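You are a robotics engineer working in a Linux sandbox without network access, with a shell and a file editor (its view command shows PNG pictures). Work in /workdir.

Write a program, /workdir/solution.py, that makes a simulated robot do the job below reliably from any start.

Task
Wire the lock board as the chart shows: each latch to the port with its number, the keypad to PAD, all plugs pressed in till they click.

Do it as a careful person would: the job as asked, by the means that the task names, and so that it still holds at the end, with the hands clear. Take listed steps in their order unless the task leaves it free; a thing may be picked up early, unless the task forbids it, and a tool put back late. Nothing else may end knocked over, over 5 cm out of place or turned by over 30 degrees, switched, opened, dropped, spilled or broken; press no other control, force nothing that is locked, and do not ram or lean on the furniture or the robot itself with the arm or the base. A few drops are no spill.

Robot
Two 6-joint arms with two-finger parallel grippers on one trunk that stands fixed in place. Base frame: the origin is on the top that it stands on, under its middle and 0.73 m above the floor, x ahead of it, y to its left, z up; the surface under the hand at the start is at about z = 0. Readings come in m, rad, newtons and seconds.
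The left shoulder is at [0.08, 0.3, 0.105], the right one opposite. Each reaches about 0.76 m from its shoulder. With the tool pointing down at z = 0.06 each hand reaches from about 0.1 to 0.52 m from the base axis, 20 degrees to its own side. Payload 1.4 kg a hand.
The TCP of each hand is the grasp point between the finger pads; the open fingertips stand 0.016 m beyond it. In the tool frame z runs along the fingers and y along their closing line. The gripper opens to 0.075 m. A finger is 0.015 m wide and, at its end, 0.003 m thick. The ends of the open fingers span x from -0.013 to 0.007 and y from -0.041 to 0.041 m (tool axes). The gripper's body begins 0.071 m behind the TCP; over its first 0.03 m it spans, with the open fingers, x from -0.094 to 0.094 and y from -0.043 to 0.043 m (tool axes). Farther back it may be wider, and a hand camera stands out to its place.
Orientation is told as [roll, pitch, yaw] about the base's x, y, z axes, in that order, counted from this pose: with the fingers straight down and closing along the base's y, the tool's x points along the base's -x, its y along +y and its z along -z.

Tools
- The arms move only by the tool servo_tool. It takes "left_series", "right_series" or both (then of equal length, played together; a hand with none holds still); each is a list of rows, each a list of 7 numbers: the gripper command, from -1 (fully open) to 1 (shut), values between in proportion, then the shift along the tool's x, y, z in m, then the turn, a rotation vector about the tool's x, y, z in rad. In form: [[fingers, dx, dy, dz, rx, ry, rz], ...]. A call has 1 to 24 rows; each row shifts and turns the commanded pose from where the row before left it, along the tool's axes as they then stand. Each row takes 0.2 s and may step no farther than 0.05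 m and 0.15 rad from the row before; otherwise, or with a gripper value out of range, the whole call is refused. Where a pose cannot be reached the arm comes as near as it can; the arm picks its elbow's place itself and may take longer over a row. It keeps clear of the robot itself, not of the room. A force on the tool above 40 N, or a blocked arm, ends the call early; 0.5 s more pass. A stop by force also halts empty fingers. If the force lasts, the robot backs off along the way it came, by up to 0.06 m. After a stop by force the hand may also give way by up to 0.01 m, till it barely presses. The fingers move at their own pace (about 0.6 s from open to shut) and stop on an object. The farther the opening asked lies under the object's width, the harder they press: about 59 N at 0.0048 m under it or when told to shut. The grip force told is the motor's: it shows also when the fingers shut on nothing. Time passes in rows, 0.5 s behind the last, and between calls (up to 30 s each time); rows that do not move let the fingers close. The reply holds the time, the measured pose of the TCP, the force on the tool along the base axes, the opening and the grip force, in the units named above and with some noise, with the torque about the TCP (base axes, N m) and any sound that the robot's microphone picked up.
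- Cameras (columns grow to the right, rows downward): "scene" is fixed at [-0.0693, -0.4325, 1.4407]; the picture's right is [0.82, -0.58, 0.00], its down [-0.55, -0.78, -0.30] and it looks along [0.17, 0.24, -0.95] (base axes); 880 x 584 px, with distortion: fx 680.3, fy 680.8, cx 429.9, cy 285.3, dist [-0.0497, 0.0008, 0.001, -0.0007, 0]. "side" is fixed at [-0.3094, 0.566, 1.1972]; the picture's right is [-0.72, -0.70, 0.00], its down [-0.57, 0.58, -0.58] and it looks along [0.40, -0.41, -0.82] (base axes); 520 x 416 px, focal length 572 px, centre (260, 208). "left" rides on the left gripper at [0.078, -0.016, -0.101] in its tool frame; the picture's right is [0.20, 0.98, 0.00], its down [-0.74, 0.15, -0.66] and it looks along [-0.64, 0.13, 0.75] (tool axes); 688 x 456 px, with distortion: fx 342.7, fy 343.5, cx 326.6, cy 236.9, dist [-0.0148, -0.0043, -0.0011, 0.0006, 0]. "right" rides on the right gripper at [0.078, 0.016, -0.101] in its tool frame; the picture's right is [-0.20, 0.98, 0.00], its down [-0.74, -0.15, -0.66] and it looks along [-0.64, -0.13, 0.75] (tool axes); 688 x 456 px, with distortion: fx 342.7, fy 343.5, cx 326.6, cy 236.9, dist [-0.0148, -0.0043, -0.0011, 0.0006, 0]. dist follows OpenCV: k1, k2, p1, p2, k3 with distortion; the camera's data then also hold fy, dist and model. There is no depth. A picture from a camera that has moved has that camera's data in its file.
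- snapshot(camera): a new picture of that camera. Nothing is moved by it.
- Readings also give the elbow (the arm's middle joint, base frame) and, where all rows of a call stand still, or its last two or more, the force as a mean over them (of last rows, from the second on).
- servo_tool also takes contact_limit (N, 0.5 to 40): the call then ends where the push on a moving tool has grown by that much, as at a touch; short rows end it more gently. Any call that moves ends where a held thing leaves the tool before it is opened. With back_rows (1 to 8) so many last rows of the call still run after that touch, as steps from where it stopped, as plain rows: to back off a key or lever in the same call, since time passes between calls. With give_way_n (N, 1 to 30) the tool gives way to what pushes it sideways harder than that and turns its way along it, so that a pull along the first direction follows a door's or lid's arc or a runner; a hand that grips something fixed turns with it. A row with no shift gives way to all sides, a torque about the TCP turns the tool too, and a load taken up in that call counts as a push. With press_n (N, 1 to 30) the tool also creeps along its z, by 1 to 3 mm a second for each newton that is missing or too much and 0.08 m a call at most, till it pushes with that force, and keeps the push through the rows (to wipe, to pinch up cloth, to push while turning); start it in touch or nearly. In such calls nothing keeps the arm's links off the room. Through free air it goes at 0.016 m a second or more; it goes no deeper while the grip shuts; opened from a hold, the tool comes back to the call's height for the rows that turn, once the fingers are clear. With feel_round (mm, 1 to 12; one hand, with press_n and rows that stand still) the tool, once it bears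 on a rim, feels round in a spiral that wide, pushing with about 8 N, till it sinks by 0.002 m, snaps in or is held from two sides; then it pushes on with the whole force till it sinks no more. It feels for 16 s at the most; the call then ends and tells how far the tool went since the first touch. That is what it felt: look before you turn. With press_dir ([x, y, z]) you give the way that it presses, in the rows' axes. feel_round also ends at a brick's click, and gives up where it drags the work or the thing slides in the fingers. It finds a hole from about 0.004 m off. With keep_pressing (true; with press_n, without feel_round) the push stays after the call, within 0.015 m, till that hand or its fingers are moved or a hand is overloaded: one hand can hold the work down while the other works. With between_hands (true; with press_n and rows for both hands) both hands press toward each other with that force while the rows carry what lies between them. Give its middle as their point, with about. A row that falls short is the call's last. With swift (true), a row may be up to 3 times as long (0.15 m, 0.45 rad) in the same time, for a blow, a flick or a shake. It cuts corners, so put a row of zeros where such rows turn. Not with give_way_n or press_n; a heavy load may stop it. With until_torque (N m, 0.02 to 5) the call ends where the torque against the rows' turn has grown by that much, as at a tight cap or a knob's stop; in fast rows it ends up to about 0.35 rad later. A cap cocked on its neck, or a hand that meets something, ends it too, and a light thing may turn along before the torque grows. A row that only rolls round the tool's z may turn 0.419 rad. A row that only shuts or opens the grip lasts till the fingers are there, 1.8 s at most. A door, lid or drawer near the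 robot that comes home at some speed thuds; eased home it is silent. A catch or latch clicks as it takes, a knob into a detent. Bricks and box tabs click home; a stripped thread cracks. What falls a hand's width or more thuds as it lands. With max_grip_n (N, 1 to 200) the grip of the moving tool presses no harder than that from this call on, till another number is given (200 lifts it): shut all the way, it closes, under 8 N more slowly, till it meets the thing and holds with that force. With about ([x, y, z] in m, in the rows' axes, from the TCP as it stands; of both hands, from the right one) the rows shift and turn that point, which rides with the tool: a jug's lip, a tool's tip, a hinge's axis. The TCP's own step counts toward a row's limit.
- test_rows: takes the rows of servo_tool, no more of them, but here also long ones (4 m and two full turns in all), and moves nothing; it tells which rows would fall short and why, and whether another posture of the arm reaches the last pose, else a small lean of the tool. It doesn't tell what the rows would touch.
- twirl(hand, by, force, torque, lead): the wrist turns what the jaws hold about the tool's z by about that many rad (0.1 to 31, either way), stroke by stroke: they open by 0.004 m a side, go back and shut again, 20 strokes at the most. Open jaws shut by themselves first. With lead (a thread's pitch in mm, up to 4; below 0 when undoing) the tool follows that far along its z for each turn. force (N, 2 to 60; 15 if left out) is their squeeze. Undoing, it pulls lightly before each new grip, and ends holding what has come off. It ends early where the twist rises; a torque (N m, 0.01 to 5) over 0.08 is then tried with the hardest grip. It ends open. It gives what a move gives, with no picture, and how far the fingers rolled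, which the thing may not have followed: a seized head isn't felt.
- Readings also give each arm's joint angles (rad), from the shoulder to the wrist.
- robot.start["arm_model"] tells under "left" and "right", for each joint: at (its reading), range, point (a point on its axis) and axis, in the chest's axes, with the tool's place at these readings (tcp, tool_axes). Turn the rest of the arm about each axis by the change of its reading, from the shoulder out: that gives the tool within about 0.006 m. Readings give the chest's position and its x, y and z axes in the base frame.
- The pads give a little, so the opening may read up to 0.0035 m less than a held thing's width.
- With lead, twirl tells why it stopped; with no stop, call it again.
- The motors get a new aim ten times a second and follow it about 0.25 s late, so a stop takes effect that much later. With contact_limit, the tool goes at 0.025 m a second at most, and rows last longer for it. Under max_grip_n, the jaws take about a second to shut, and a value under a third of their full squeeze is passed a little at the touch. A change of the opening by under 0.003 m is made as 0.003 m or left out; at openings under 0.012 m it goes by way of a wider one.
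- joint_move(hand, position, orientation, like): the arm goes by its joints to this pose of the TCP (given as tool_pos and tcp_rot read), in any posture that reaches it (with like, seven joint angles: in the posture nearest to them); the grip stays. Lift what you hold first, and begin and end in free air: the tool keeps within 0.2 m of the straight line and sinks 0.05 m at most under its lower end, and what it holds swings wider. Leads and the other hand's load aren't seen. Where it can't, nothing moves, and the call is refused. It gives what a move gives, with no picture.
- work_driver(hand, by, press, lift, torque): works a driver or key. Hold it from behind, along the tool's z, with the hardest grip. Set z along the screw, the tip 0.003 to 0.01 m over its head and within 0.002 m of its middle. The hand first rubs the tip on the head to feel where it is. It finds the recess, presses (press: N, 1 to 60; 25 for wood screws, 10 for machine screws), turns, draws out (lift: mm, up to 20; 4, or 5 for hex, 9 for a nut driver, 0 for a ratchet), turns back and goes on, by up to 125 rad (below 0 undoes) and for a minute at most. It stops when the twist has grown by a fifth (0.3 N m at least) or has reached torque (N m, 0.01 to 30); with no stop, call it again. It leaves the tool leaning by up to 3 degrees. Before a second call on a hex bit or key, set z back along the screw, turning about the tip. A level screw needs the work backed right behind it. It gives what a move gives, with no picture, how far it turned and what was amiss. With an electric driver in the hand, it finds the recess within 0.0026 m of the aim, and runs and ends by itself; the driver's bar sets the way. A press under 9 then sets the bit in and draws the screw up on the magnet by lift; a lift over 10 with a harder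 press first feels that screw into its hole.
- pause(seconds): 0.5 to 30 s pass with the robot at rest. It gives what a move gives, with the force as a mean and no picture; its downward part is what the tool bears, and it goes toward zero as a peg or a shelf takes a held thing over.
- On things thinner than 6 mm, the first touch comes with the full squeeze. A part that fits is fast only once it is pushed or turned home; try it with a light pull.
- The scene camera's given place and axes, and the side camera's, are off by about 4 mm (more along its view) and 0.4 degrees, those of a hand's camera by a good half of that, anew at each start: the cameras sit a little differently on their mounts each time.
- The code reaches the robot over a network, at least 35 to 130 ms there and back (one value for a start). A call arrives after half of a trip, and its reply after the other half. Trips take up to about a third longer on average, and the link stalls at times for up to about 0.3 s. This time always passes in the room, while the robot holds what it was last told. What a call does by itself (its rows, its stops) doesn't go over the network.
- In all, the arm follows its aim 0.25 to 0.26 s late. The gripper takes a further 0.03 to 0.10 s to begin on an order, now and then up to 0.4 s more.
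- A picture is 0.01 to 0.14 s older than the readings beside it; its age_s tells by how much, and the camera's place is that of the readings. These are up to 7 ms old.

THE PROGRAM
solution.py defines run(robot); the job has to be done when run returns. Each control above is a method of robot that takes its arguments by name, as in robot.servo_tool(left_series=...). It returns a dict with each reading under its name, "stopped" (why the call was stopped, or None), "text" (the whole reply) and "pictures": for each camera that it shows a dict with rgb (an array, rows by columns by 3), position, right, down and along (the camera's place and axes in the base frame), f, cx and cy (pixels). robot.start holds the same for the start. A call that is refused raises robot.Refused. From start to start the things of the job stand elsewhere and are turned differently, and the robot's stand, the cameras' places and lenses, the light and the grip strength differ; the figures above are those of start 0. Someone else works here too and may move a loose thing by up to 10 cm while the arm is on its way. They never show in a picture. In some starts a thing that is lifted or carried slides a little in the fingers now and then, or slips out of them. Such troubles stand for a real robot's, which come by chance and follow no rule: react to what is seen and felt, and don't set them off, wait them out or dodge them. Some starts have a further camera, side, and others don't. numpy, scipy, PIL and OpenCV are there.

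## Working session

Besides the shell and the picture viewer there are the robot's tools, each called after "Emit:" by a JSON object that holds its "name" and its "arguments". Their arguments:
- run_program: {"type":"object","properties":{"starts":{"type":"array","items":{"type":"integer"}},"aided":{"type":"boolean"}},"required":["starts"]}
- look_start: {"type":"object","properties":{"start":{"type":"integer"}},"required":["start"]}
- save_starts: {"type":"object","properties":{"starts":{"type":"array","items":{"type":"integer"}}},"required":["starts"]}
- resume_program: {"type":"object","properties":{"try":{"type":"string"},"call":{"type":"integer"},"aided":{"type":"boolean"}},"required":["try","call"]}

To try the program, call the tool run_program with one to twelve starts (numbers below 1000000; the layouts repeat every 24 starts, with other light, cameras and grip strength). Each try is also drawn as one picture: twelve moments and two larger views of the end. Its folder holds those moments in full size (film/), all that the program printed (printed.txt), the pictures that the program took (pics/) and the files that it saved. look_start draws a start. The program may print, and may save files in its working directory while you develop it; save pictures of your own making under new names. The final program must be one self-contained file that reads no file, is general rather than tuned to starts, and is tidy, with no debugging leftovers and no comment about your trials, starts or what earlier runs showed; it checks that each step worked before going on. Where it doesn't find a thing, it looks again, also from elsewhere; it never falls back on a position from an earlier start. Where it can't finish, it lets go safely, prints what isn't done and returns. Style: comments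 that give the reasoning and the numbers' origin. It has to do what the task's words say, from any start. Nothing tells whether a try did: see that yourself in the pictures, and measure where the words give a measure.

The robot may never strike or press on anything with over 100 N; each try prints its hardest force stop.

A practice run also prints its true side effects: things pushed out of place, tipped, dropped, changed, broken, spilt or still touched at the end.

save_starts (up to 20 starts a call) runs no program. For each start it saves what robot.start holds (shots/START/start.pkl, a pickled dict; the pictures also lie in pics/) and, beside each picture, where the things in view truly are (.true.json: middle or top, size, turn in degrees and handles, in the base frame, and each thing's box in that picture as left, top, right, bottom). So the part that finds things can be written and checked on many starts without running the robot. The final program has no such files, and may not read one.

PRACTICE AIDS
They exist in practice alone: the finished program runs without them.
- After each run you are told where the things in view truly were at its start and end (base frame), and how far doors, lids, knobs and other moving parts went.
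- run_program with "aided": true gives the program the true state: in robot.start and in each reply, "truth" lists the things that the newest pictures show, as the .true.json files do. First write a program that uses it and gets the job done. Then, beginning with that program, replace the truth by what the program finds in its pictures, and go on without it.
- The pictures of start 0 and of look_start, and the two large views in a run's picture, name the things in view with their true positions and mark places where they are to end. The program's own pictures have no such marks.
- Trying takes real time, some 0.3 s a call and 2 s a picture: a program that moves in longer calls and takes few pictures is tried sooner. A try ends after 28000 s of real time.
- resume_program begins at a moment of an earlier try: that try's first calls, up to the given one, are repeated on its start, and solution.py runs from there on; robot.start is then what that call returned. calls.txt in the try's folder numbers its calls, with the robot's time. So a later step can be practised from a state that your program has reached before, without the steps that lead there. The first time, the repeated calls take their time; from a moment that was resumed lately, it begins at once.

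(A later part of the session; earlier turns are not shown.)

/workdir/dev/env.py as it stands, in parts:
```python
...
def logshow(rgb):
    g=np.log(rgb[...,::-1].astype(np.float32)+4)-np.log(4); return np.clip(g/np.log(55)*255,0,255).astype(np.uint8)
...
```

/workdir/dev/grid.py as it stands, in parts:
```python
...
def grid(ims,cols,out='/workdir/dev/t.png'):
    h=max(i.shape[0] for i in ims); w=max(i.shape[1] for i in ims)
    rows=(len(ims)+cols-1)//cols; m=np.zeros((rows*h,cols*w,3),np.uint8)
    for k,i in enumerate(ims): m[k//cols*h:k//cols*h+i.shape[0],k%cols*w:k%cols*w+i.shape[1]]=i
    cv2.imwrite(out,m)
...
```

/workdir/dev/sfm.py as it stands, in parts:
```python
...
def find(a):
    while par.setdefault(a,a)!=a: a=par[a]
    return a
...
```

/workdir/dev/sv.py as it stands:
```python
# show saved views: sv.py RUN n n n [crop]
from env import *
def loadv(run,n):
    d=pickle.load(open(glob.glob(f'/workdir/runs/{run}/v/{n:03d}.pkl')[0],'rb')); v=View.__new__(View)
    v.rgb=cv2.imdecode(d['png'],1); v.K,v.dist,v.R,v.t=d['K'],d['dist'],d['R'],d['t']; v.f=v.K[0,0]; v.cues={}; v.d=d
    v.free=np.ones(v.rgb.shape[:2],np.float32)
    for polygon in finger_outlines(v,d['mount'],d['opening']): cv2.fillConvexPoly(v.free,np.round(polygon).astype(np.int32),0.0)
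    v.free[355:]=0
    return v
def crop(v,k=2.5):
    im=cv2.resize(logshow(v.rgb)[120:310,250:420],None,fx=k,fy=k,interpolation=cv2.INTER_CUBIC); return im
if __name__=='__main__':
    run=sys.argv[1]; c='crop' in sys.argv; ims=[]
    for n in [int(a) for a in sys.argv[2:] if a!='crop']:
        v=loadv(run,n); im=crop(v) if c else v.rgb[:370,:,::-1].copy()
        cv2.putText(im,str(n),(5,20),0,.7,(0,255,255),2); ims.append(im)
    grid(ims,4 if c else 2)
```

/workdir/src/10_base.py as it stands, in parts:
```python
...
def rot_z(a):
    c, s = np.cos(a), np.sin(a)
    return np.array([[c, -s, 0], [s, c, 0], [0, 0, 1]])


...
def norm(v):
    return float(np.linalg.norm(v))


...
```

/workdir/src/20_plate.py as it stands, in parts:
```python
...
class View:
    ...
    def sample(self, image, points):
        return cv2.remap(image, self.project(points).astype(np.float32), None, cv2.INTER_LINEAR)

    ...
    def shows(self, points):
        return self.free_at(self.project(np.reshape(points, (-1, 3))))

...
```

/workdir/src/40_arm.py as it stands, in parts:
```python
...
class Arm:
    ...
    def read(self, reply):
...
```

```bash
cd /workdir; cat src/60_plan.py src/90_run.py; cat dev/dbg.py; cat dev/env.py; cat dev/ed.py
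```

```text
# ---------------------------------------------------------------------------
# Choosing how to take a plug, turn it in the fingers and push it home
# ---------------------------------------------------------------------------
# A plug lies level but goes in upright, and the hand can't lean by the 90 degrees between. So
# it is held lightly and its nose is pushed against the side of a box, which turns it upright.

GRIP = np.array([-0.001, 0.0, 0.0105])    # the middle of the pads' hold, about which a plug turns
PICK_OPENINGS = 0.032, 0.023              # 9 mm to spare on each side of a plug, or 4 where it is tight
RELEASE_OPENING = 0.028
RUN_UP = 0.008                            # how far before a wall the nose goes down; arm and look miss by up to 6 mm
ANGLES = np.radians([15, 25, 5, 35, -5])  # angles to turn a plug to; the camera sees the nose best from 15 on


def wall_spots():
    """Places on the sides of board and latches (mm) with room before them, and the way into each."""
    spots = [(-104, y, 0) for y in (-40, 0, 40)] + [(x, 70 * s, -90 * s) for x in (-80, -25, 25) for s in (1, -1)]
    for n, (x, y) in LATCH.items():
        s = np.sign(y)
        spots += [(x + dx, 202 * s, -90 * s) for dx in (-17.5, 17.5) if (n, dx) != (6, -17.5)]
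        spots += [(x + dx, 132 * s, 90 * s) for dx in (-14, 14)]
    return spots + [(-124, 150, 0), (-124, 185, 0), (88, 180, 180), (88, -180, 180)]


def held_at(kind, across, angle, shallow=0.0):
    """As a plug is best taken: by its middle, or 4 mm behind that if it has far to turn and slide."""
    ahead = np.interp(abs(angle - ANGLES[0]), np.radians([20, 45]), [-0.001, 0.004])
    return Held(kind, across, GRIP + [ahead * np.sin(angle), 0, min(ahead, 0) * np.cos(angle) + shallow], angle)


def turned(held, angle):
    """A plug after a turn between the pads; the push that turns it also slides it by 10 mm a radian."""
    by = angle - held.angle
    return held.at(GRIP + rot_y(by) @ (held.place - GRIP) + 0.01 * by * rot_y(angle)[:, 0], angle)


def turn_risk(held):
    """A cost for turning a plug on. The less of it the pads cover, the sooner it is pushed out:
    150 mm2 hold it well, and under 30 mm2 it is about to be squeezed from the fingertips."""
    pad = np.array([[x, z] for z, *xs, _, _ in FINGER[:2] for x in xs])
    body = placed(SHAPE[held.kind].body, held.pose)[:, ::2]
    area, _ = cv2.intersectConvexConvex(*(np.float32(hull(1000 * side)) for side in (pad, body)))
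    return (150 / area) ** 3 if area > 30 else np.inf


def upright_pose(held, facing, place):
    """The tool's pose that stands the plug upright with its tip at `place`."""
    R = tool_axes(facing, -held.angle)
    return place - R @ held.tip, R


def shifted(pose, by):
    return pose[0] + by, pose[1]


def backed(pose, by):
    return pose[0] - by * pose[1][:, 2], pose[1]


def off_ray(eye, through, point):
    """How far a point lies from the line of sight through another."""
    return norm(np.cross(point - eye, through - eye)) / norm(through - eye)


class Grasp:
    def __init__(self, plug, axes, held, opening):
        self.plug, self.axes, self.held, self.opening = plug, axes, held, opening

    def pose(self, plug):
        return plug.place - self.axes @ self.held.place, self.axes

    def suits(self, plug):
        """Whether a new sight of the plug differs from the one planned for by no more than its noise."""
        return norm(plug.place - self.plug.place) < 0.007 and plug.nose @ self.plug.nose > 0.985


class Turn:
    """Turning a held plug to `angle` by pushing its nose toward the heading `way` against a wall."""

    def __init__(self, held, angle, spot, way):
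        self.held, self.angle, self.spot, self.way = held, angle, spot, heading(way)
        self.sense = 1 if held.angle > angle else -1
        self.facing = way if self.sense > 0 else way + np.pi
        # The nose ends 5 degrees short of upright, and starts at most 52 from it, or it would
        # rather slide back between the pads than turn.
        last = self.sense * np.radians(5) - angle
        self.tilts = self.sense * min(self.sense * last, np.radians(52) - self.sense * held.angle), last

    def tilt(self, held):
        """The hand keeps its tilt for the first quarter of the turn, where the nose has the least leverage."""
        return np.interp((held.angle - self.held.angle) / (self.angle - self.held.angle), [0.25, 1], self.tilts)

    def pose(self, held, aim, gap=0.0):
        """The tool's pose that sets the plug with its nose `gap` before the wall, for a step to `aim`."""
        R, shape = tool_axes(self.facing, self.tilt(held)), SHAPE[held.kind]
        nose = (placed(shape.nose, held.pose) - held.tip) @ R.T
        # The nose starts 2.5 mm over the foot of the 15 mm wall. Near upright only the nose may lie
        # under the wall's top: a push on the body has half the leverage, and slides the plug out.
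        spare = np.interp(abs(aim.angle + self.tilt(aim)), np.radians([15, 35]), [-0.0015, 0.004])
        depth = min(0.0125 + nose[:, 2].min(), shape.tip - shape.half[2] + spare)
        return self.spot - depth * UP - ((nose @ self.way).max() + gap) * self.way - R @ held.tip, R


class Planner:
    """The cheapest ways in which one arm can bring a plug from near `source` into a socket."""

    def __init__(self, room, arm, kind, socket, source):
        self.room, self.arm, self.kind, self.source = room, arm, kind, source
        self.hole = room.plate.point(*SOCKETS[socket])
        self.anchor = room.seated.get(OTHER_END[socket])
        self.obstacles = room.obstacles(arm)
        self.known = {}

    def snag(self, place):
        """A cost for leading a cord whose other end is in by way of `place`; it has 30 mm or more to spare."""
        return 60 * max(self.room.detour(self.anchor.place, place, self.hole) - 0.03, 0) if self.anchor else 0

    def insertion(self, held):
        """Cost and facing."""
        if not np.radians(-10) < held.angle < np.radians(45):
            return np.inf, None
        # A red plug is round. A blue one's wider side has to lie along the plate's x.
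        facings = range(0, 360, 15) if self.kind == "red" else (90, 270) if held.across else (0, 180)
        best = np.inf, None
        for facing in self.room.plate.yaw + np.radians(facings):
            pose = upright_pose(held, facing, self.hole - 0.009 * UP)
            # The cord leaves the hand on the side away from the camera, best toward where it came from.
            trail = (self.source - self.hole) @ heading(facing) / norm(self.source - self.hole)
            cost = ((held.angle - ANGLES[0]) / np.radians(20)) ** 2 + 0.3 * (1 + trail)
            # The cord that rises from a plug next door may hide this one from the camera.
            camera = pose[0] + pose[1] @ self.arm.mount[1]
            cost += sum(2 * np.exp(-(off_ray(camera, self.hole, other.place + 0.035 * UP) / 0.016) ** 2)
                        for other in self.room.seated.values() if 0.02 < norm(other.place - self.hole) < 0.1)
            if cost < best[0]:
                cost += self.room.strain(self.arm, [pose, shifted(pose, 0.04 * UP)], RELEASE_OPENING, self.obstacles)
                best = min(best, (cost, facing), key=first)
        return best

    def turn(self, held, angle, bound):
        """Cost and Turn, if there is one under the bound."""
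        plate, best = self.room.plate, (bound, None)
        anywhere = 1 + turn_risk(held) + abs(angle - held.angle) / 0.6
        for (x, y, way), skew in itertools.product(wall_spots(), (0, -20, 20)):
            spot = plate.point(x, y)
            # A new lead drags its other end till the turn is made, and is carried clear from there on.
            onward = norm(self.hole - spot) - norm(self.hole - self.source) if self.anchor else -0.07
            cost = anywhere + 8 * (norm(spot - self.source) + onward) + abs(skew) / 25
            if cost < best[0]:
                turn = Turn(held, angle, spot, plate.yaw + np.radians(way + skew))
                start, end = turn.pose(held, held, RUN_UP), turned(held, angle)
                poses = [start, turn.pose(end, end), shifted(start, 0.035 * UP)]
                cost += self.snag(spot) + self.room.strain(self.arm, poses, 0.015, self.obstacles)
                best = min(best, (cost, turn), key=first)
        return best if best[1] else (np.inf, None)

    def way(self, held):
        """Cost, and the Turn that is best made before the plug is pushed in, if any."""
        best = self.insertion(held)[0], None
        for angle in ANGLES[np.abs(ANGLES - held.angle) > np.radians(15)]:
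            key = "insertion", angle, held.across
                self.known[key] = self.insertion(held_at(self.kind, held.across, angle))[0]
            more, turn = self.turn(held, angle, best[0] - self.known[key])
            best = min(best, (self.known[key] + more, turn), key=first)
        return best

    def grasp(self, plug, bound=np.inf, near=None):
        """Cost and Grasp, with what follows it counted in; best with the tool's axes like `near`."""
        options = []
        for quarter, angle, roll, skew in itertools.product(range(4), range(-95, 116, 10), (0, -14, 14),
                                                            range(-28, 29, 14)):
            # The pads square up a plug that they meet a little rolled or askew.
            R = plug.axes @ rot_z(np.radians(90 * quarter + roll)) @ rot_y(-np.radians(angle)) @ rot_z(np.radians(skew))
            if R[2, 2] < -0.6:
                cost = abs(roll) / 8 + abs(skew) / 14 + (max(abs(angle) - 65, 0) / 25) ** 2 + (1 + R[2, 2])
                # With its cord toward the camera a plug turns less surely, and the cord may hide it.
                cost += 2.5 * (angle < -30)
                if near is not None:
                    cost += 3 * (3 - np.trace(near.T @ R)) + 2 * np.sqrt(max(3 - np.trace(near.T @ R), 0))
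                # The farther a plug has to turn, the more it slides, and the deeper it is best held.
                depths = ((-0.002, -0.7), (0, 0), (0.003, 2.5)) if abs(angle) > 70 else ((0, 0), (0.003, 1.5))
                options += [(cost + more + 1.2 * tight, R, angle, quarter % 2 == 0, shallow, tight)
                            for shallow, more in depths for tight in range(1 + (abs(skew) < 20))]
        obstacles, best = self.room.obstacles(self.arm, plug), (bound, None)
        # A plug that seems sunk in the bench shows that the arm is higher than it is thought to be.
        sunk = max(0.0, -lowest(plug.kind, plug.pose)) * UP
        for cost, R, angle, across, shallow, tight in sorted(options, key=first):
            if cost >= best[0]:
                break
            held = held_at(plug.kind, across or plug.kind == "red", np.radians(angle), shallow)
            pose, key = (plug.place - R @ held.place, R), ("way", angle, held.across)
            if cost + self.known.get(key, 0) < best[0]:
                poses = [shifted(pose, sunk), backed(pose, 0.055)]
                cost += self.room.strain(self.arm, poses, PICK_OPENINGS[tight], obstacles)
                if cost < best[0]:
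                        self.known[key] = self.way(held_at(plug.kind, held.across, held.angle))[0]
                    best = min(best, (cost + self.known[key], Grasp(plug, R, held, PICK_OPENINGS[tight])), key=first)
        return best if best[1] else (np.inf, None)
def run(robot):
    job = Job(robot)
    try:
        job.prepare()
    except Setback as why:
        print("Nothing is wired:", why)
        return
    job.work()
    missing = [socket for socket in SOCKETS if socket not in job.room.seated or socket in job.raised]
    print("Not done: no plug is home in " + ", ".join(missing) if missing else "All plugs have clicked home.")
import pickle, time, traceback, os, functools
np.set_printoptions(precision=1, suppress=True, linewidth=220)
D = np.degrees
G = dict(calls=0, t=0.0, n=0, job=None, w0=time.time(), view=None, truth=None)

def log(*a):
    with open("log.txt", "a") as f:
        print(f"[{G['calls']:4d} {G['t']:6.1f} w{time.time() - G['w0']:4.0f}]", *a, file=f)

class Proxy:
    def __init__(self, robot):
        self._r = robot; self.start = robot.start; self.Refused = robot.Refused
    def __getattr__(self, name):
        def call(**kw):
            r = getattr(self._r, name)(**kw)
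            G['calls'] += 1; G['t'] = r.get("time_s", G['t'])
            if r.get("heard") or r.get("stopped"): log("   !!", name, "heard", r.get("heard"), "stopped", r.get("stopped"))
            if "out of reach" in r.get("text", ""): log("   !! short", [l for l in r["text"].splitlines() if "out of reach" in l][0][-130:])
            if name == "snapshot": G['truth'] = r.get("truth")
            return r
        return call

def loc(p): return G['job'].room.plate.local(p) + [0, 0, 18]
def hs(h): return f"(x{h.place[0]*1000:.1f} y{h.place[1]*1000:.1f} z{h.place[2]*1000:.1f} a{D(h.angle):.0f}{'' if h.across else ' n'})"
def ps(p): return f"{p.kind[0]}{loc(p.place)} hd{D(np.arctan2(p.nose[1], p.nose[0])):.0f} tl{D(np.arccos(-p.nose[2])):.0f} y{abs(p.axes[2,1]):.1f} q{p.quality:.2f}"
def pos(pose): return f"{loc(pose[0])} f{D(facing_of(pose[1])):.0f} t{D(np.arcsin(pose[1][:, 2] @ heading(facing_of(pose[1])))):.0f} r{D(np.arcsin(pose[1][2, 1])):.0f}"
def near_truth(arm, p):
    out = []
    for t in G['truth'] or []:
        if t["name"].endswith("plug"):
            c = np.array(t["centre"]) + arm.error[8:11]
            if norm(c - p) < 0.025: out.append(f"TRUE{loc(c)} hd{t['yaw'] - 90:.0f} tl{t['tilt']}")
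    return " ".join(out)

def wrap_method(cls, name, before=None, after=None):
    old = getattr(cls, name)
    @functools.wraps(old)
    def new(self, *a, **k):
        if before: before(self, *a, **k)
        r = old(self, *a, **k)
        if after: after(self, r, *a, **k)
        return r
    setattr(cls, name, new)

def save_view(arm, view):
    G['n'] += 1; G['view'] = view
    os.makedirs("v", exist_ok=True)
    pickle.dump(dict(png=cv2.imencode(".png", view.rgb)[1], K=view.K, dist=view.dist, R=view.R, t=view.t, hand=arm.hand, mount=arm.mount,
                     opening=arm.opening, truth=G['truth'], error=arm.error.copy(), q=arm.q, command=arm.command, plate=(G['job'].room.plate.origin, G['job'].room.plate.yaw), pose=arm.pose), open(f"v/{G['n']:03d}.pkl", "wb"))

_sp = Arm.sight_plate
def sight(self, view, plate):
    p0 = self.at(GRIP); n = _sp(self, view, plate); save_view(self, view)
    log(f"  v{G['n']} {self.hand} {pos(self.pose)} marks {n} d{(self.at(GRIP) - p0) * 1000}", f"TIP {loc(self.at(G['tip']))}" if G.get('tip') is not None else "")
    return n
Arm.sight_plate = sight

_fh = fit_held
def fit_held(view, guess, *a):
    q, h = _fh(view, guess, *a); arm = G['job'].active
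    log(f"    held {hs(h)} q{q:.2f} guess {hs(guess)} span {arm.span*1000:.1f} tip {loc(arm.at(h.tip))} mid {loc(arm.at(h.place))}", near_truth(arm, arm.at(h.place)))
    return q, h

_pi = plugs_in
def plugs_in(*a, **k):
    t = time.process_time(); r = _pi(*a, **k)
    log(f"    plugs ({time.process_time() - t:.1f}s)", "; ".join(ps(p) for p in r)[:400]); return r

def checkpoint(job, *a):
    job.pending = list(a) if isinstance(a[0], Planner) else None
    if job.pending: a[0].known = {}
    robot = job.robot
    job.robot = None
    for arm in job.arms.values(): arm.robot = None; arm.open_view.rgb = arm.open_view.rgb[:1, :1]; arm.reply = {k: v for k, v in arm.reply.items() if k != "pictures"}
    def plain(o):
        if isinstance(o, (Job, Arm, Room, Plate, Plug, Planner, Held, View)): return ("OBJ", type(o).__name__, id(o), plain(o.__dict__))
        if isinstance(o, dict): return {k: plain(v) for k, v in o.items()}
        if isinstance(o, list): return [plain(v) for v in o]
        return o
    pickle.dump((plain(job), G['calls'], G['n']), open(f"cp{G['calls']:04d}.pkl", "wb"))
    job.robot = robot
    for arm in job.arms.values(): arm.robot = robot
    log("  cp", "source", loc(a[0].source)) if job.pending else log("=== CONNECT", *a)

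def restore(path, robot):
    data, G['calls'], G['n'] = pickle.load(open(path, "rb")); made = {}
    def live(o):
        if isinstance(o, tuple) and len(o) == 4 and isinstance(o[0], str) and o[0] == "OBJ":
            if o[2] not in made:
                cls = globals()[o[1]]; made[o[2]] = cls.__new__(cls); made[o[2]].__dict__.update({'ground': 0.0} if cls is Plug else {}, **live(o[3]))
            return made[o[2]]
        if isinstance(o, dict): return {k: live(v) for k, v in o.items()}
        if isinstance(o, list): return [live(v) for v in o]
        return o
    job = live(data); job.robot = robot
    for arm in job.arms.values(): arm.robot = robot
    return job

wrap_method(Job, "connect", before=checkpoint)
wrap_method(Job, "seat", before=checkpoint)
wrap_method(Job, "prepare", after=lambda s, r: log("plate", s.room.plate.origin * 1000, D(s.room.plate.yaw), "chart", s.room.chart, "spots", len(s.spots), "mounts", [a.mount[1] * 1000 for a in s.arms.values()]))
wrap_method(Job, "best_of", after=lambda s, r, plugs, *a: log(f"  best of {len(plugs)}: {r[0]:.1f}", *((ps(r[2].plug), r[1].arm.hand, pos(r[2].pose(r[2].plug))) if r[1] else ())))
wrap_method(Job, "track", after=lambda s, r, *a: log("    track", ps(r), near_truth(s.active, r.place)))
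wrap_method(Job, "turn", before=lambda s, arm, t, h: log(f"  TURN {hs(t.held)} -> {D(t.angle):.0f} at {loc(t.spot)} way {t.way} tilts {D(np.array(t.tilts))}"))
wrap_method(Job, "insert", before=lambda s, arm, socket, held, facing, *a: log(f"  INSERT {socket} {hs(held)} facing {D(facing):.0f}"))
wrap_method(Job, "recover", before=lambda s: log("  RECOVER", traceback.format_exc().strip().splitlines()[-1] if "Setback" in traceback.format_exc().strip().splitlines()[-1] else traceback.format_exc()))
wrap_method(Planner, "grasp", after=lambda s, r, plug, *a, **k: k.get("near") is not None and log(f"    grasp {r[0]:.1f}", *((pos(r[1].pose(plug)), hs(r[1].held), r[1].opening) if r[1] else ())))
def bear_log(arm, r, poses, point, force, *a):
    log("      bear", force, "aim", loc(poses[-1][0] + poses[-1][1] @ point), "got", loc(arm.at(point)), "F", np.array(arm.reply[arm.hand + "_ft_force"]), "rot", D(rot_vector(arm.pose[1] @ poses[-1][1].T)))
wrap_method(Arm, "bear", after=bear_log)
wrap_method(Arm, "land", before=lambda s, q, d, point: G.update(tip=point), after=lambda s, r, q, d, point: log("      land", loc(s.at(point)), "F", np.array(s.reply[s.hand + "_ft_force"])))
wrap_method(Job, "enter", after=lambda s, r, *a: G.update(tip=None))
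wrap_method(Job, "lay_out", before=lambda s, *a: log("  LAYOUT", *a))
wrap_method(Job, "sweep", before=lambda s, *a: log("  SWEEP?"), after=lambda s, r, *a: log("  swept"))
wrap_method(Room, "on_open_ground", after=lambda s, r, *a: log("    way out", pos(r)))
wrap_method(Job, "laying", after=lambda s, r, *a: log("  LAYING", loc(r[0]) if r else None))
wrap_method(Arm, "settle", after=lambda s, r, pose, point, *a: log("      settled off", (s.at(point) - pose[0] - pose[1] @ point) * 1000))
wrap_method(Job, "follow_cord", after=lambda s, r, *a: log("  END", ps(r) if r else None))
wrap_method(Room, "hanging", after=lambda s, r, arm, place, *a: log("    hang", loc(place), r is not None))
_tc = trace_cord
def trace_cord(*a):
    r = _tc(*a); log("    trace", *[f"{loc(a[3][k].place)} {r[1][k]:.2f};" for k in np.argsort(r[1])[:3]], f"last {loc(r[0][-1])} zmax {r[0][:, 2].max() * 1000:.0f}"); return r
_cg = Job.check_grip
def check_grip(arm):
    if not 0.0132 < arm.span < 0.0166: log("    bad grip", arm.opening, arm.span)
    _cg(arm)
Job.check_grip = staticmethod(check_grip)
wrap_method(Job, "gauged", after=lambda s, r, arm, held: log("    GAUGED", hs(r), "tip", loc(arm.at(r.tip))))
_route = Room.route
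def route(self, arm, goal, height):
    j, g = _route(self, arm, goal, height)
    if g < 0.008: log(f"    route gap {g*1000:.0f}")
    return j, g
Room.route = route

_fp = search_plate
def search_plate(*a):
    r = _fp(*a); log(f"  plate score {r[0]:.2f}", r[1].origin * 1000, D(r[1].yaw)); return r
_ro = rise_of
def rise_of(view, plug):
    r = _ro(view, plug)
    tr = [t["centre"][2] for t in G['truth'] or [] if t["name"].endswith("plug") and norm(np.array(t["centre"]) + G['job'].active.error[8:11] - plug.place) < 0.02]
    name = [k for k, v in G['job'].room.seated.items() if v is plug][0]
    if r: log(f"    rise {name}: {r[0] * 1000:.2f} w{r[1]:.1f}", tr)
    return r
wrap_method(Job, "inspect", before=lambda s: checkpoint(s, "inspect"), after=lambda s, r: log("  RAISED", {k: round(v * 1000, 1) for k, v in s.raised.items()}))
wrap_method(Job, "press_home", before=lambda s, socket: checkpoint(s, "press", socket))

class Enough(BaseException): pass
SETBACKS = 22
PRESET = {}

def run(robot):
    robot = Proxy(robot); G['w0'] = time.time()
    try:
        if RESUME:
            paths = ['/workdir/runs/' + p for p in RESUME.split(',')]
            miss = lambda p: sum(norm(a.q - robot.start[h + "_joint angles"]) for h, a in restore(p, robot).arms.items())
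            job = G['job'] = restore(min(paths, key=miss), robot)
            job.__dict__.setdefault("way_out", job.__dict__.get("taken_from")); job.__dict__.setdefault("tried", []); job.__dict__.setdefault("raised", {}); job.__dict__.setdefault("presses", dict.fromkeys(SOCKETS, 0))
            for k in job.tries: job.tries[k] = PRESET.get(k, job.tries[k])
        else:
            job = G['job'] = Job(robot)
        if LIMIT:
            count = [0]
            def stop(*a):
                count[0] += 1
                if count[0] > LIMIT: checkpoint(job, "stop"); raise Enough
            wrap_method(Job, "connect", before=stop)
        bad = [0]
        def many(*a):
            bad[0] += 1
            if bad[0] > SETBACKS: log("  RECOVER (last)", traceback.format_exc().strip().splitlines()[-1]); raise Enough
        wrap_method(Job, "recover", before=many)
        wrap_method(Job, "lay_out", before=lambda *a: bad.__setitem__(0, bad[0] + 0.5))
        if not RESUME: job.prepare()
        elif getattr(job, "pending", None):
            job.pending[0].__dict__.setdefault("anchor", job.room.seated.get(OTHER_END[job.pending[1]]))
            job.attempt(job.seat, *job.pending)
        job.work()
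    except Enough:
        pass
    except Exception:
        log(traceback.format_exc()); print(traceback.format_exc()[-150:])
    log("END seated", list(job.room.seated)); print("seated", len(job.room.seated), "t", G['t'], "wall", round(time.time() - G['w0']))
import glob,json,pickle,time,sys
for _f in sorted(glob.glob('/workdir/src/[0-8]*.py')): exec(compile(open(_f).read(),_f,'exec'))
np.set_printoptions(precision=4,suppress=True,linewidth=200)
from grid import grid
def load(s): return pickle.load(open(f'/workdir/shots/{s}/start.pkl','rb'))
def loadview(f):
    c=json.load(open(f[:-4]+'.json')); c['rgb']=cv2.imread(f)[:,:,::-1].copy(); return View(c)
def drawplug(view,kind,pose,im,k=1,o=(0,0)):
    s=SHAPE[kind]
    for P,col in((s.body,(0,255,0)),(s.sleeve,(255,255,0)),(s.nose,(0,255,255))):
        cv2.polylines(im,[(((outline_of(view,P,pose)-o+.5)*k-.5)*8).astype(np.int32)],True,col,1,cv2.LINE_AA,3)
def loadkept(f):
    d=pickle.load(open(f,'rb')); v=View.__new__(View)
    v.rgb,v.K,v.dist,v.R,v.t=d['rgb'],d['K'],d['dist'],d['R'],d['t']; v.free=d['free'].astype(np.float32); v.f=v.K[0,0]; v.cues={}; v.extra=d['extra']
    return v
def logshow(rgb):
    g=np.log(rgb[...,::-1].astype(np.float32)+4)-np.log(4); return np.clip(g/np.log(55)*255,0,255).astype(np.uint8)
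D=np.degrees; Rd=np.radians
def scatter(x,y,title='',lim=None,size=(420,300),cols=None):
    im=np.full((size[1],size[0],3),255,np.uint8)
    x0,x1,y0,y1=lim or (min(x),max(x),min(y),max(y))
    P=lambda a,b:(int((a-x0)/(x1-x0)*size[0]),int((y1-b)/(y1-y0)*size[1]))
    st=lambda r:10**np.floor(np.log10(r/2.01))/2*(1 if r/10**np.floor(np.log10(r/2.01))<8 else 2)
    for a in np.arange(np.ceil(x0/st(x1-x0)),x1/st(x1-x0))*st(x1-x0): cv2.line(im,P(a,y0),P(a,y1),(150,)*3 if abs(a)<1e-9 else (225,)*3); cv2.putText(im,f'{a:g}',(P(a,0)[0]+1,size[1]-3),0,.35,(0,0,0))
    for b in np.arange(np.ceil(y0/st(y1-y0)),y1/st(y1-y0))*st(y1-y0): cv2.line(im,P(x0,b),P(x1,b),(150,)*3 if abs(b)<1e-9 else (225,)*3); cv2.putText(im,f'{b:g}',(2,P(0,b)[1]-2),0,.35,(0,0,0))
    for i,(a,b) in enumerate(zip(x,y)): cv2.circle(im,P(a,b),2,cols[i] if cols else (200,0,0),-1)
    cv2.putText(im,title,(40,15),0,.5,(0,0,200)); cv2.rectangle(im,(0,0),(size[0]-1,size[1]-1),(0,0,0)); return im
def sub(path, old, new, count=1):
    p='/workdir/'+path; s=open(p).read()
    assert s.count(old)>=1, (path, old[:60])
    assert count!=1 or s.count(old)==1, ('many', path, old[:60])
    open(p,'w').write(s.replace(old,new))
def between(path, start, end, new):
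    p='/workdir/'+path; s=open(p).read()
    i=s.index(start); j=s.index(end,i) if end else len(s)
    open(p,'w').write(s[:i]+new+s[j:])
```

```bash
cd /workdir; ls -t dev/*.py | head -8; cat dev/$(ls -t dev | grep '\.py$' | head -1); ls runs | tail -30 | tr '\n' ' '; cat dev/z2.py
```

```text
dev/t2.py
dev/t1.py
dev/probe125.py
dev/drift2.py
dev/drift.py
dev/insp.py
dev/e.py
dev/dbg.py
from sv import *
import re
# for each run: overhead-rectified board in the view taken right after a given CONNECT
key=sys.argv[1]; ims=[]
for d in sorted(glob.glob('/workdir/runs/052_start*')+glob.glob('/workdir/runs/050_start*')):
    run=d.split('/')[-1]; L=open(d+'/log.txt').read()
    i=L.find(key)
    if i<0: continue
    best=None
    for m in list(re.finditer(r'\] +v(\d+) ',L[i:]))[:int(sys.argv[2])]:
        v=loadv(run,int(m[1])); o,yaw=v.d['plate']
        y,x=np.mgrid[80:-130:-0.8,-90:90:0.8]
        P=o+np.stack([x,y,0*x],-1)/1000@rot_z(yaw).T
        s=v.shows(P[::10,::10]).mean()
        if best is None or s>best[0]: best=(s,v.sample(logshow(v.rgb),P))
    im=best[1].copy(); cv2.putText(im,run[9:],(5,20),0,.7,(0,255,255),2); ims.append(im)
grid(ims,6)
044_start117 044_start119 044_start99 050_start105 050_start110 050_start113 050_start117 050_start2003 050_start2028 050_start2029 050_start2039 050_start2040 050_start2045 050_start2047 050_start2098 051_start2039 052_start120 052_start121 052_start122 052_start123 052_start124 052_start125 052_start126 052_start127 052_start128 052_start129 052_start130 052_start131 053_start125 054_start125 # z2.py RUN x y (plate mm) n n ...: zoom on a plate point
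from sv import *
run=sys.argv[1]; x,y=float(sys.argv[2]),float(sys.argv[3]); ims=[]
for n in map(int,sys.argv[4:]):
    v=loadv(run,n); o,yaw=v.d['plate']; p=o+rot_z(yaw)@[x/1000,y/1000,0.008]
    c=v.project(p[None])[0]; r=max(30,int(0.035*v.f/norm(p-v.t)))
    M=np.float32([[170/r,0,170-170/r*c[0]],[0,170/r,170-170/r*c[1]]])
    im=cv2.warpAffine(logshow(v.rgb),M,(340,340),flags=cv2.INTER_CUBIC); cv2.putText(im,str(n),(5,20),0,.7,(0,255,255),2); ims.append(im)
grid(ims,4)
```

```bash
cd /workdir/dev; cat > t3.py <<'EOF'
from sv import *
import re
ims=[]
for d in sorted(glob.glob('/workdir/runs/052_start*')+glob.glob('/workdir/runs/050_start*')):
    run=d.split('/')[-1]; L=open(d+'/log.txt').read()
    i=L.find(sys.argv[1])
    if i<0: continue
    best=None
    for m in list(re.finditer(r'\] +v(\d+) ',L[i:]))[:int(sys.argv[2])]:
        v=loadv(run,int(m[1])); o,yaw=v.d['plate']
        y,x=np.mgrid[160:-70:-0.8,-120:90:0.8]
        P=o+np.stack([x,y,0*x],-1)/1000@rot_z(yaw).T
        s=v.shows(P[::10,::10]).mean()-0.5*norm((v.t-o)[:2])
        if best is None or s>best[0]: best=(s,v.sample(logshow(v.rgb),P))
    im=best[1].copy(); cv2.putText(im,run[9:],(5,20),0,.7,(0,255,255),2); ims.append(im)
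grid(ims,6)
EOF
python3 t3.py "CONNECT red port 1" 3
```

```text
(no output)
```

View /workdir/dev/t.png

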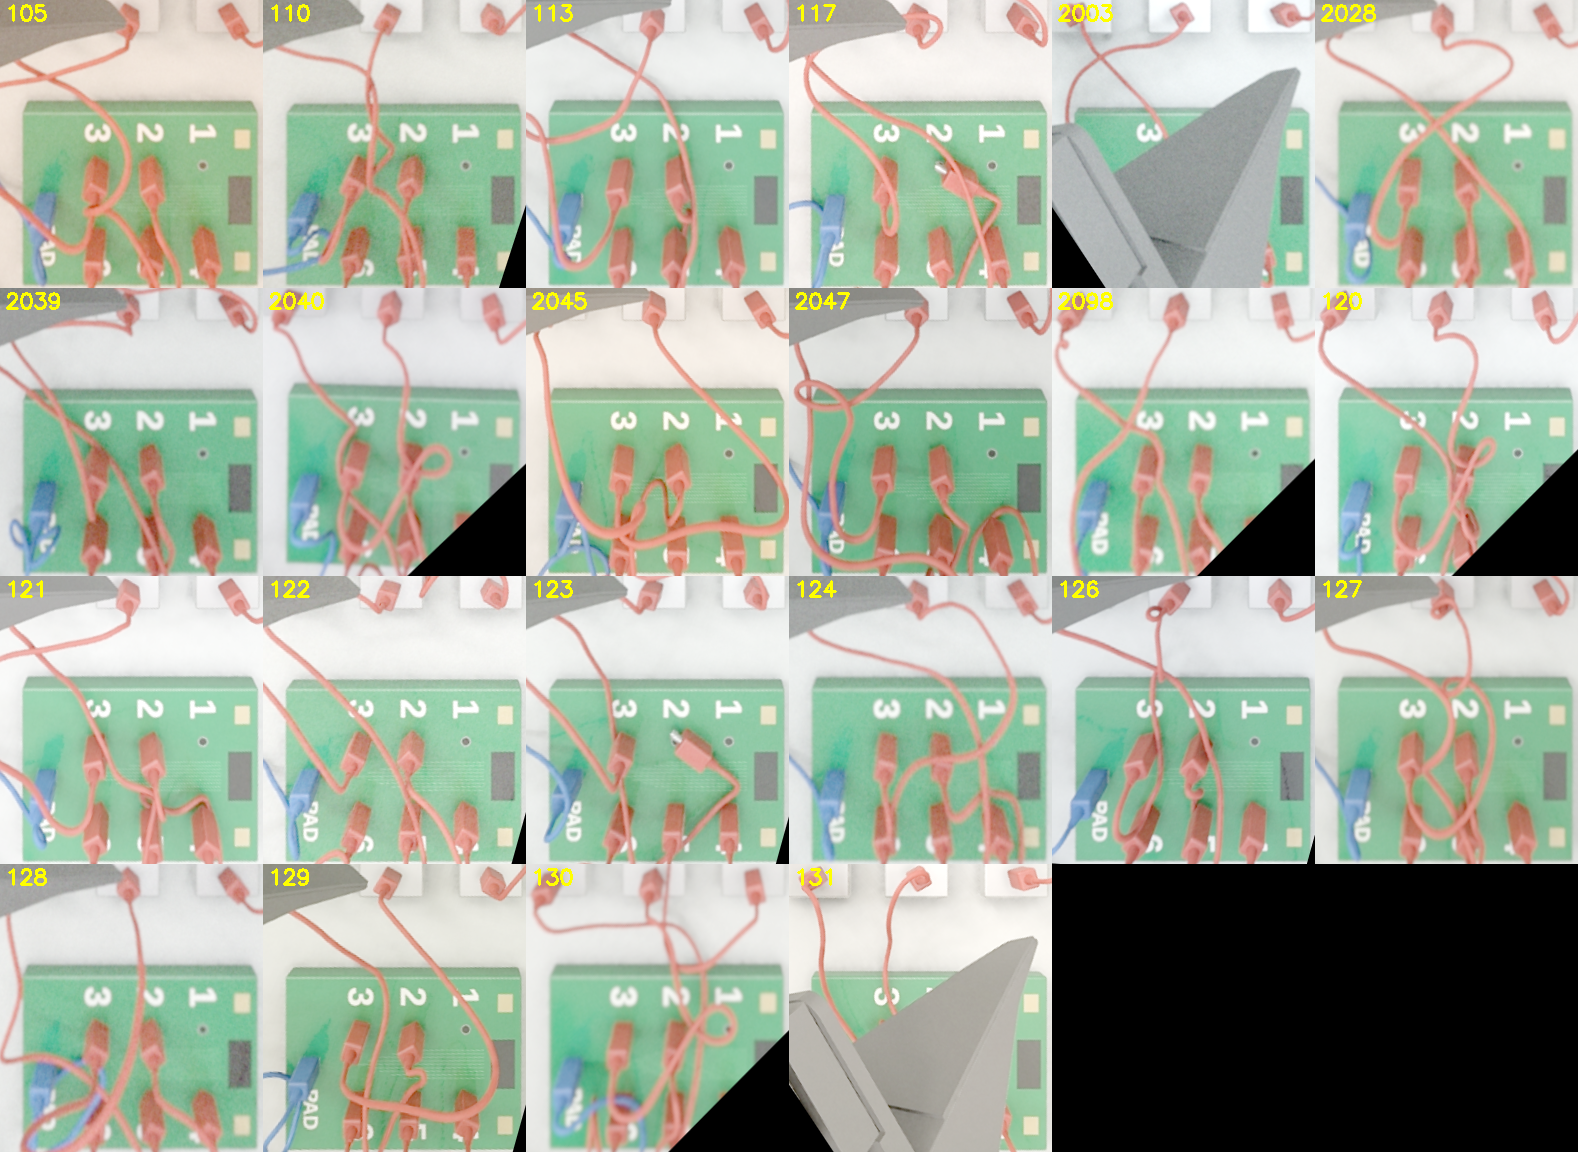

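```bash
cd /workdir; mkdir -p bak/src_052 && cp src/*.py bak/src_052/; grep -n "def arm_base" -A6 src/10_base.py; grep -n "raised(" src/*.py; cat dev/t1.py | head -30; sed -n 1,40p runs/052_start125/log.txt | cut -c1-200
```

```text
91:def arm_base(hand):
92-    return np.array([0.06, 0.3 * SIDE[hand], 0.105])
93-
94-
95-def forward(hand, q):
96-    """TCP, tool axes and the joints' centres (shoulder, elbow, wrist pitch, wrist yaw)."""
97-    s = SIDE[hand]
src/50_room.py:162:    def raised(arm, height):
src/70_job.py:335:        arm.through([room.raised(arm, pose[0][2] + 0.05)])
src/70_job.py:496:            arm.through([self.room.raised(arm, 0.115)])
src/70_job.py:508:        arm.through([self.room.raised(arm, HIGH - 0.02)])
src/70_job.py:645:            arm.through([self.room.raised(arm, LOW)])
from env import *
q=np.array([1.166, 0.888, 0.0, 1.225, 0.913, 0.773, 1.529])
p,R,J=forward('left',q)
finger = FINGER_BALLS + [0, 0.007, 0, 0]
hand = np.vstack([finger, finger * [1, -1, 1, 1], BODY_BALLS]); hand[:, 3] += 0.06 * np.maximum(0.0127 - hand[:, 2], 0)
P=hand[:,:3]@R.T+p
B=np.array([[0,0,17.5],[-17.5,0,0],[0,-57.5,0],[0,-12.5,12.5],[13.7,0,27.5]])/1000
F=np.array([[0,0,0],[0,20,20],[0,40,40],[0,60,60],[20,0,20],[40,0,40],[60,0,60],[0,50,30],[0,50,60],[0,50,90],[30,0,30],[30,0,60],[30,0,90],[0,-30,0],[0,30,0]])/1000
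best=[]
for x in np.arange(-0.04,0.12,0.01):
  for y in np.arange(-0.36,-0.12,0.01):
    for z in np.arange(0,0.35,0.01):
      c=np.array([x,y,z]); g=lambda D:(np.linalg.norm(P[None]+D[:,None]-c,axis=2)-hand[:,3]).min(1)
      b=g(B); r=b.mean(); best.append((np.sum((b-r)**2)+np.sum(np.maximum(r-g(F),0)**2),x,y,z,r))
for b in sorted(best)[:12]: print(np.round(np.sqrt(b[0])*1000,1),np.round(b[1:],3))
print((cdist(P,TRUNK_BALLS[:,:3])-TRUNK_BALLS[:,3]-hand[:,3:]).min())
[   0    0.0 w   1]   plate score 0.36 [409.2 267.1  18. ] 0.0
[   3    6.0 w   7]   plate score 0.21 [409.7 266.3  18. ] 0.0
[   3    6.0 w   7] plate [409.2 267.1  18. ] 0.0 chart (np.float64(-300.0), np.float64(150.0)) spots 266 mounts [array([  79.4,  -15.4, -105.4]), array([ 78.2,  15.8, -99.7])]
[   3    6.0 w   7] === CONNECT blue keypad PAD
[   5   10.0 w  10]   plate score 0.26 [411.1 260.9  18. ] -2.0
[   5   10.0 w  10]   v1 left [-39.6  92.2 133.1] f-60 t30 r0 marks 0 d[0. 0. 0.] 
[   7   14.1 w  13]   plate score 0.28 [422.6 246.2  18. ] -2.0
[   7   14.1 w  14]   v2 left [-84.9  17.2 168.3] f-146 t-13 r2 marks 22 d[ 0.7 15.1 -4.8] 
[   9   17.9 w  16]   v3 left [-294.2 -355.9  173.5] f-150 t30 r-1 marks 0 d[0. 0. 0.] 
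[   9   17.9 w  17]     plugs (0.1s) b[-254.5 -517.5   10.3] hd-151 tl89 y0.0 q0.93; b[-278.4 -463.4    8.8] hd-155 tl89 y0.0 q0.87
[  11   19.8 w  19]   v4 left [-226.4 -290.7  199.8] f-120 t45 r0 marks 0 d[0. 0. 0.] 
[  11   19.8 w  19]     plugs (0.2s) b[-248.  -513.1   15.3] hd177 tl132 y0.1 q0.91; b[-273.6 -462.3    9.2] hd-156 tl90 y0.0 q0.91
[  13   21.7 w  21]   v5 left [-317.3 -363.9  171.2] f-150 t30 r0 marks 0 d[0. 0. 0.] 
[  13   21.7 w  21]     plugs (0.1s) b[-255.3 -517.2   10.9] hd-151 tl89 y0.0 q0.94; b[-278.9 -463.5    8.6] hd-155 tl89 y0.0 q0.90
[  15   23.7 w  23]   v6 left [-131.3 -350.1  171.8] f-120 t30 r-0 marks 0 d[0. 0. 0.] 
[  15   23.7 w  23]     plugs (0.2s) b[-274.  -457.5    8.2] hd-155 tl90 y0.0 q0.60
[  18   30.5 w  28]   v7 left [-304.2 -418.9  163.9] f60 t-30 r-0 marks 0 d[0. 0. 0.] 
[  18   30.5 w  28]     plugs (0.1s) b[-253.7 -516.9   13.6] hd-151 tl89 y0.0 q0.94; b[-277.  -464.1   11. ] hd-156 tl89 y0.0 q0.87
[  18   30.5 w  31]   best of 2: 11.4 b[-277.  -464.1   11. ] hd-156 tl89 y0.0 q0.87 left [-270.5 -461.2   18.7] f-156 t44 r0
[  21   38.8 w  37]   v8 left [-235.  -446.1   59.7] f-156 t44 r0 marks 0 d[0. 0. 0.] 
[  21   38.8 w  37]     plugs (0.2s) b[-276.1 -455.5   10.1] hd-155 tl90 y0.0 q0.93; b[-252.4 -509.1   10.1] hd-149 tl89 y0.1 q0.91
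[  21   38.8 w  37]     track b[-276.1 -455.5   10.1] hd-155 tl90 y0.0 q0.93 
[  21   38.8 w  37]     grasp 7.1 [-269.7 -452.3   17.8] f-155 t45 r-2 (x-0.3 y0.0 z10.5 a45) 0.032
[  23   40.4 w  40]   v9 left [-253.3 -444.8   30.4] f-154 t45 r-1 marks 0 d[0. 0. 0.] 
[  23   40.4 w  40]     track b[-279.7 -456.7   10.1] hd-155 tl88 y0.1 q0.92 
[  25   42.7 w  43]       settled off [15.9  2.7 10.3]
[  26   43.7 w  44]       bear [-4.2 -0.7 -2.7] aim [-279.2 -456.5    9.6] got [-277.4 -456.9   20.3] F [5.  0.1 8.4] rot [-0.9 -0.9 -0.2]
[  29   47.8 w  51]    !! short out of reach, approached as far as the arm can: row 1 (row 1: the arm would meet the robot's body; short by 0.024 m and 0.035 rad)
[  29   47.8 w  51]   RECOVER Traceback (most recent call last):
  File "solution.py", line 2236, in attempt
    step(*args)
    ~~~~^^^^^^^
  File "solution.py", line 2326, in new
    r = old(self, *a, **k)
  File "solution.py", line 2145, in connect
    self.seat(planner, socket, self.pick(planner, grasp), HIGH, self.laying(planner, other))
                               ~~~~~~~~~^^^^^^^^^^^^^^^^
  File "solution.py", line 1919, in pick
    arm.through([room.raised(arm, pose[0][2] + 0.05)])
    ~~~~~~~~~~~^^^^^^^^^^^^^^^^^^^^^^^^^^^^^^^^^^^^^^^
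```

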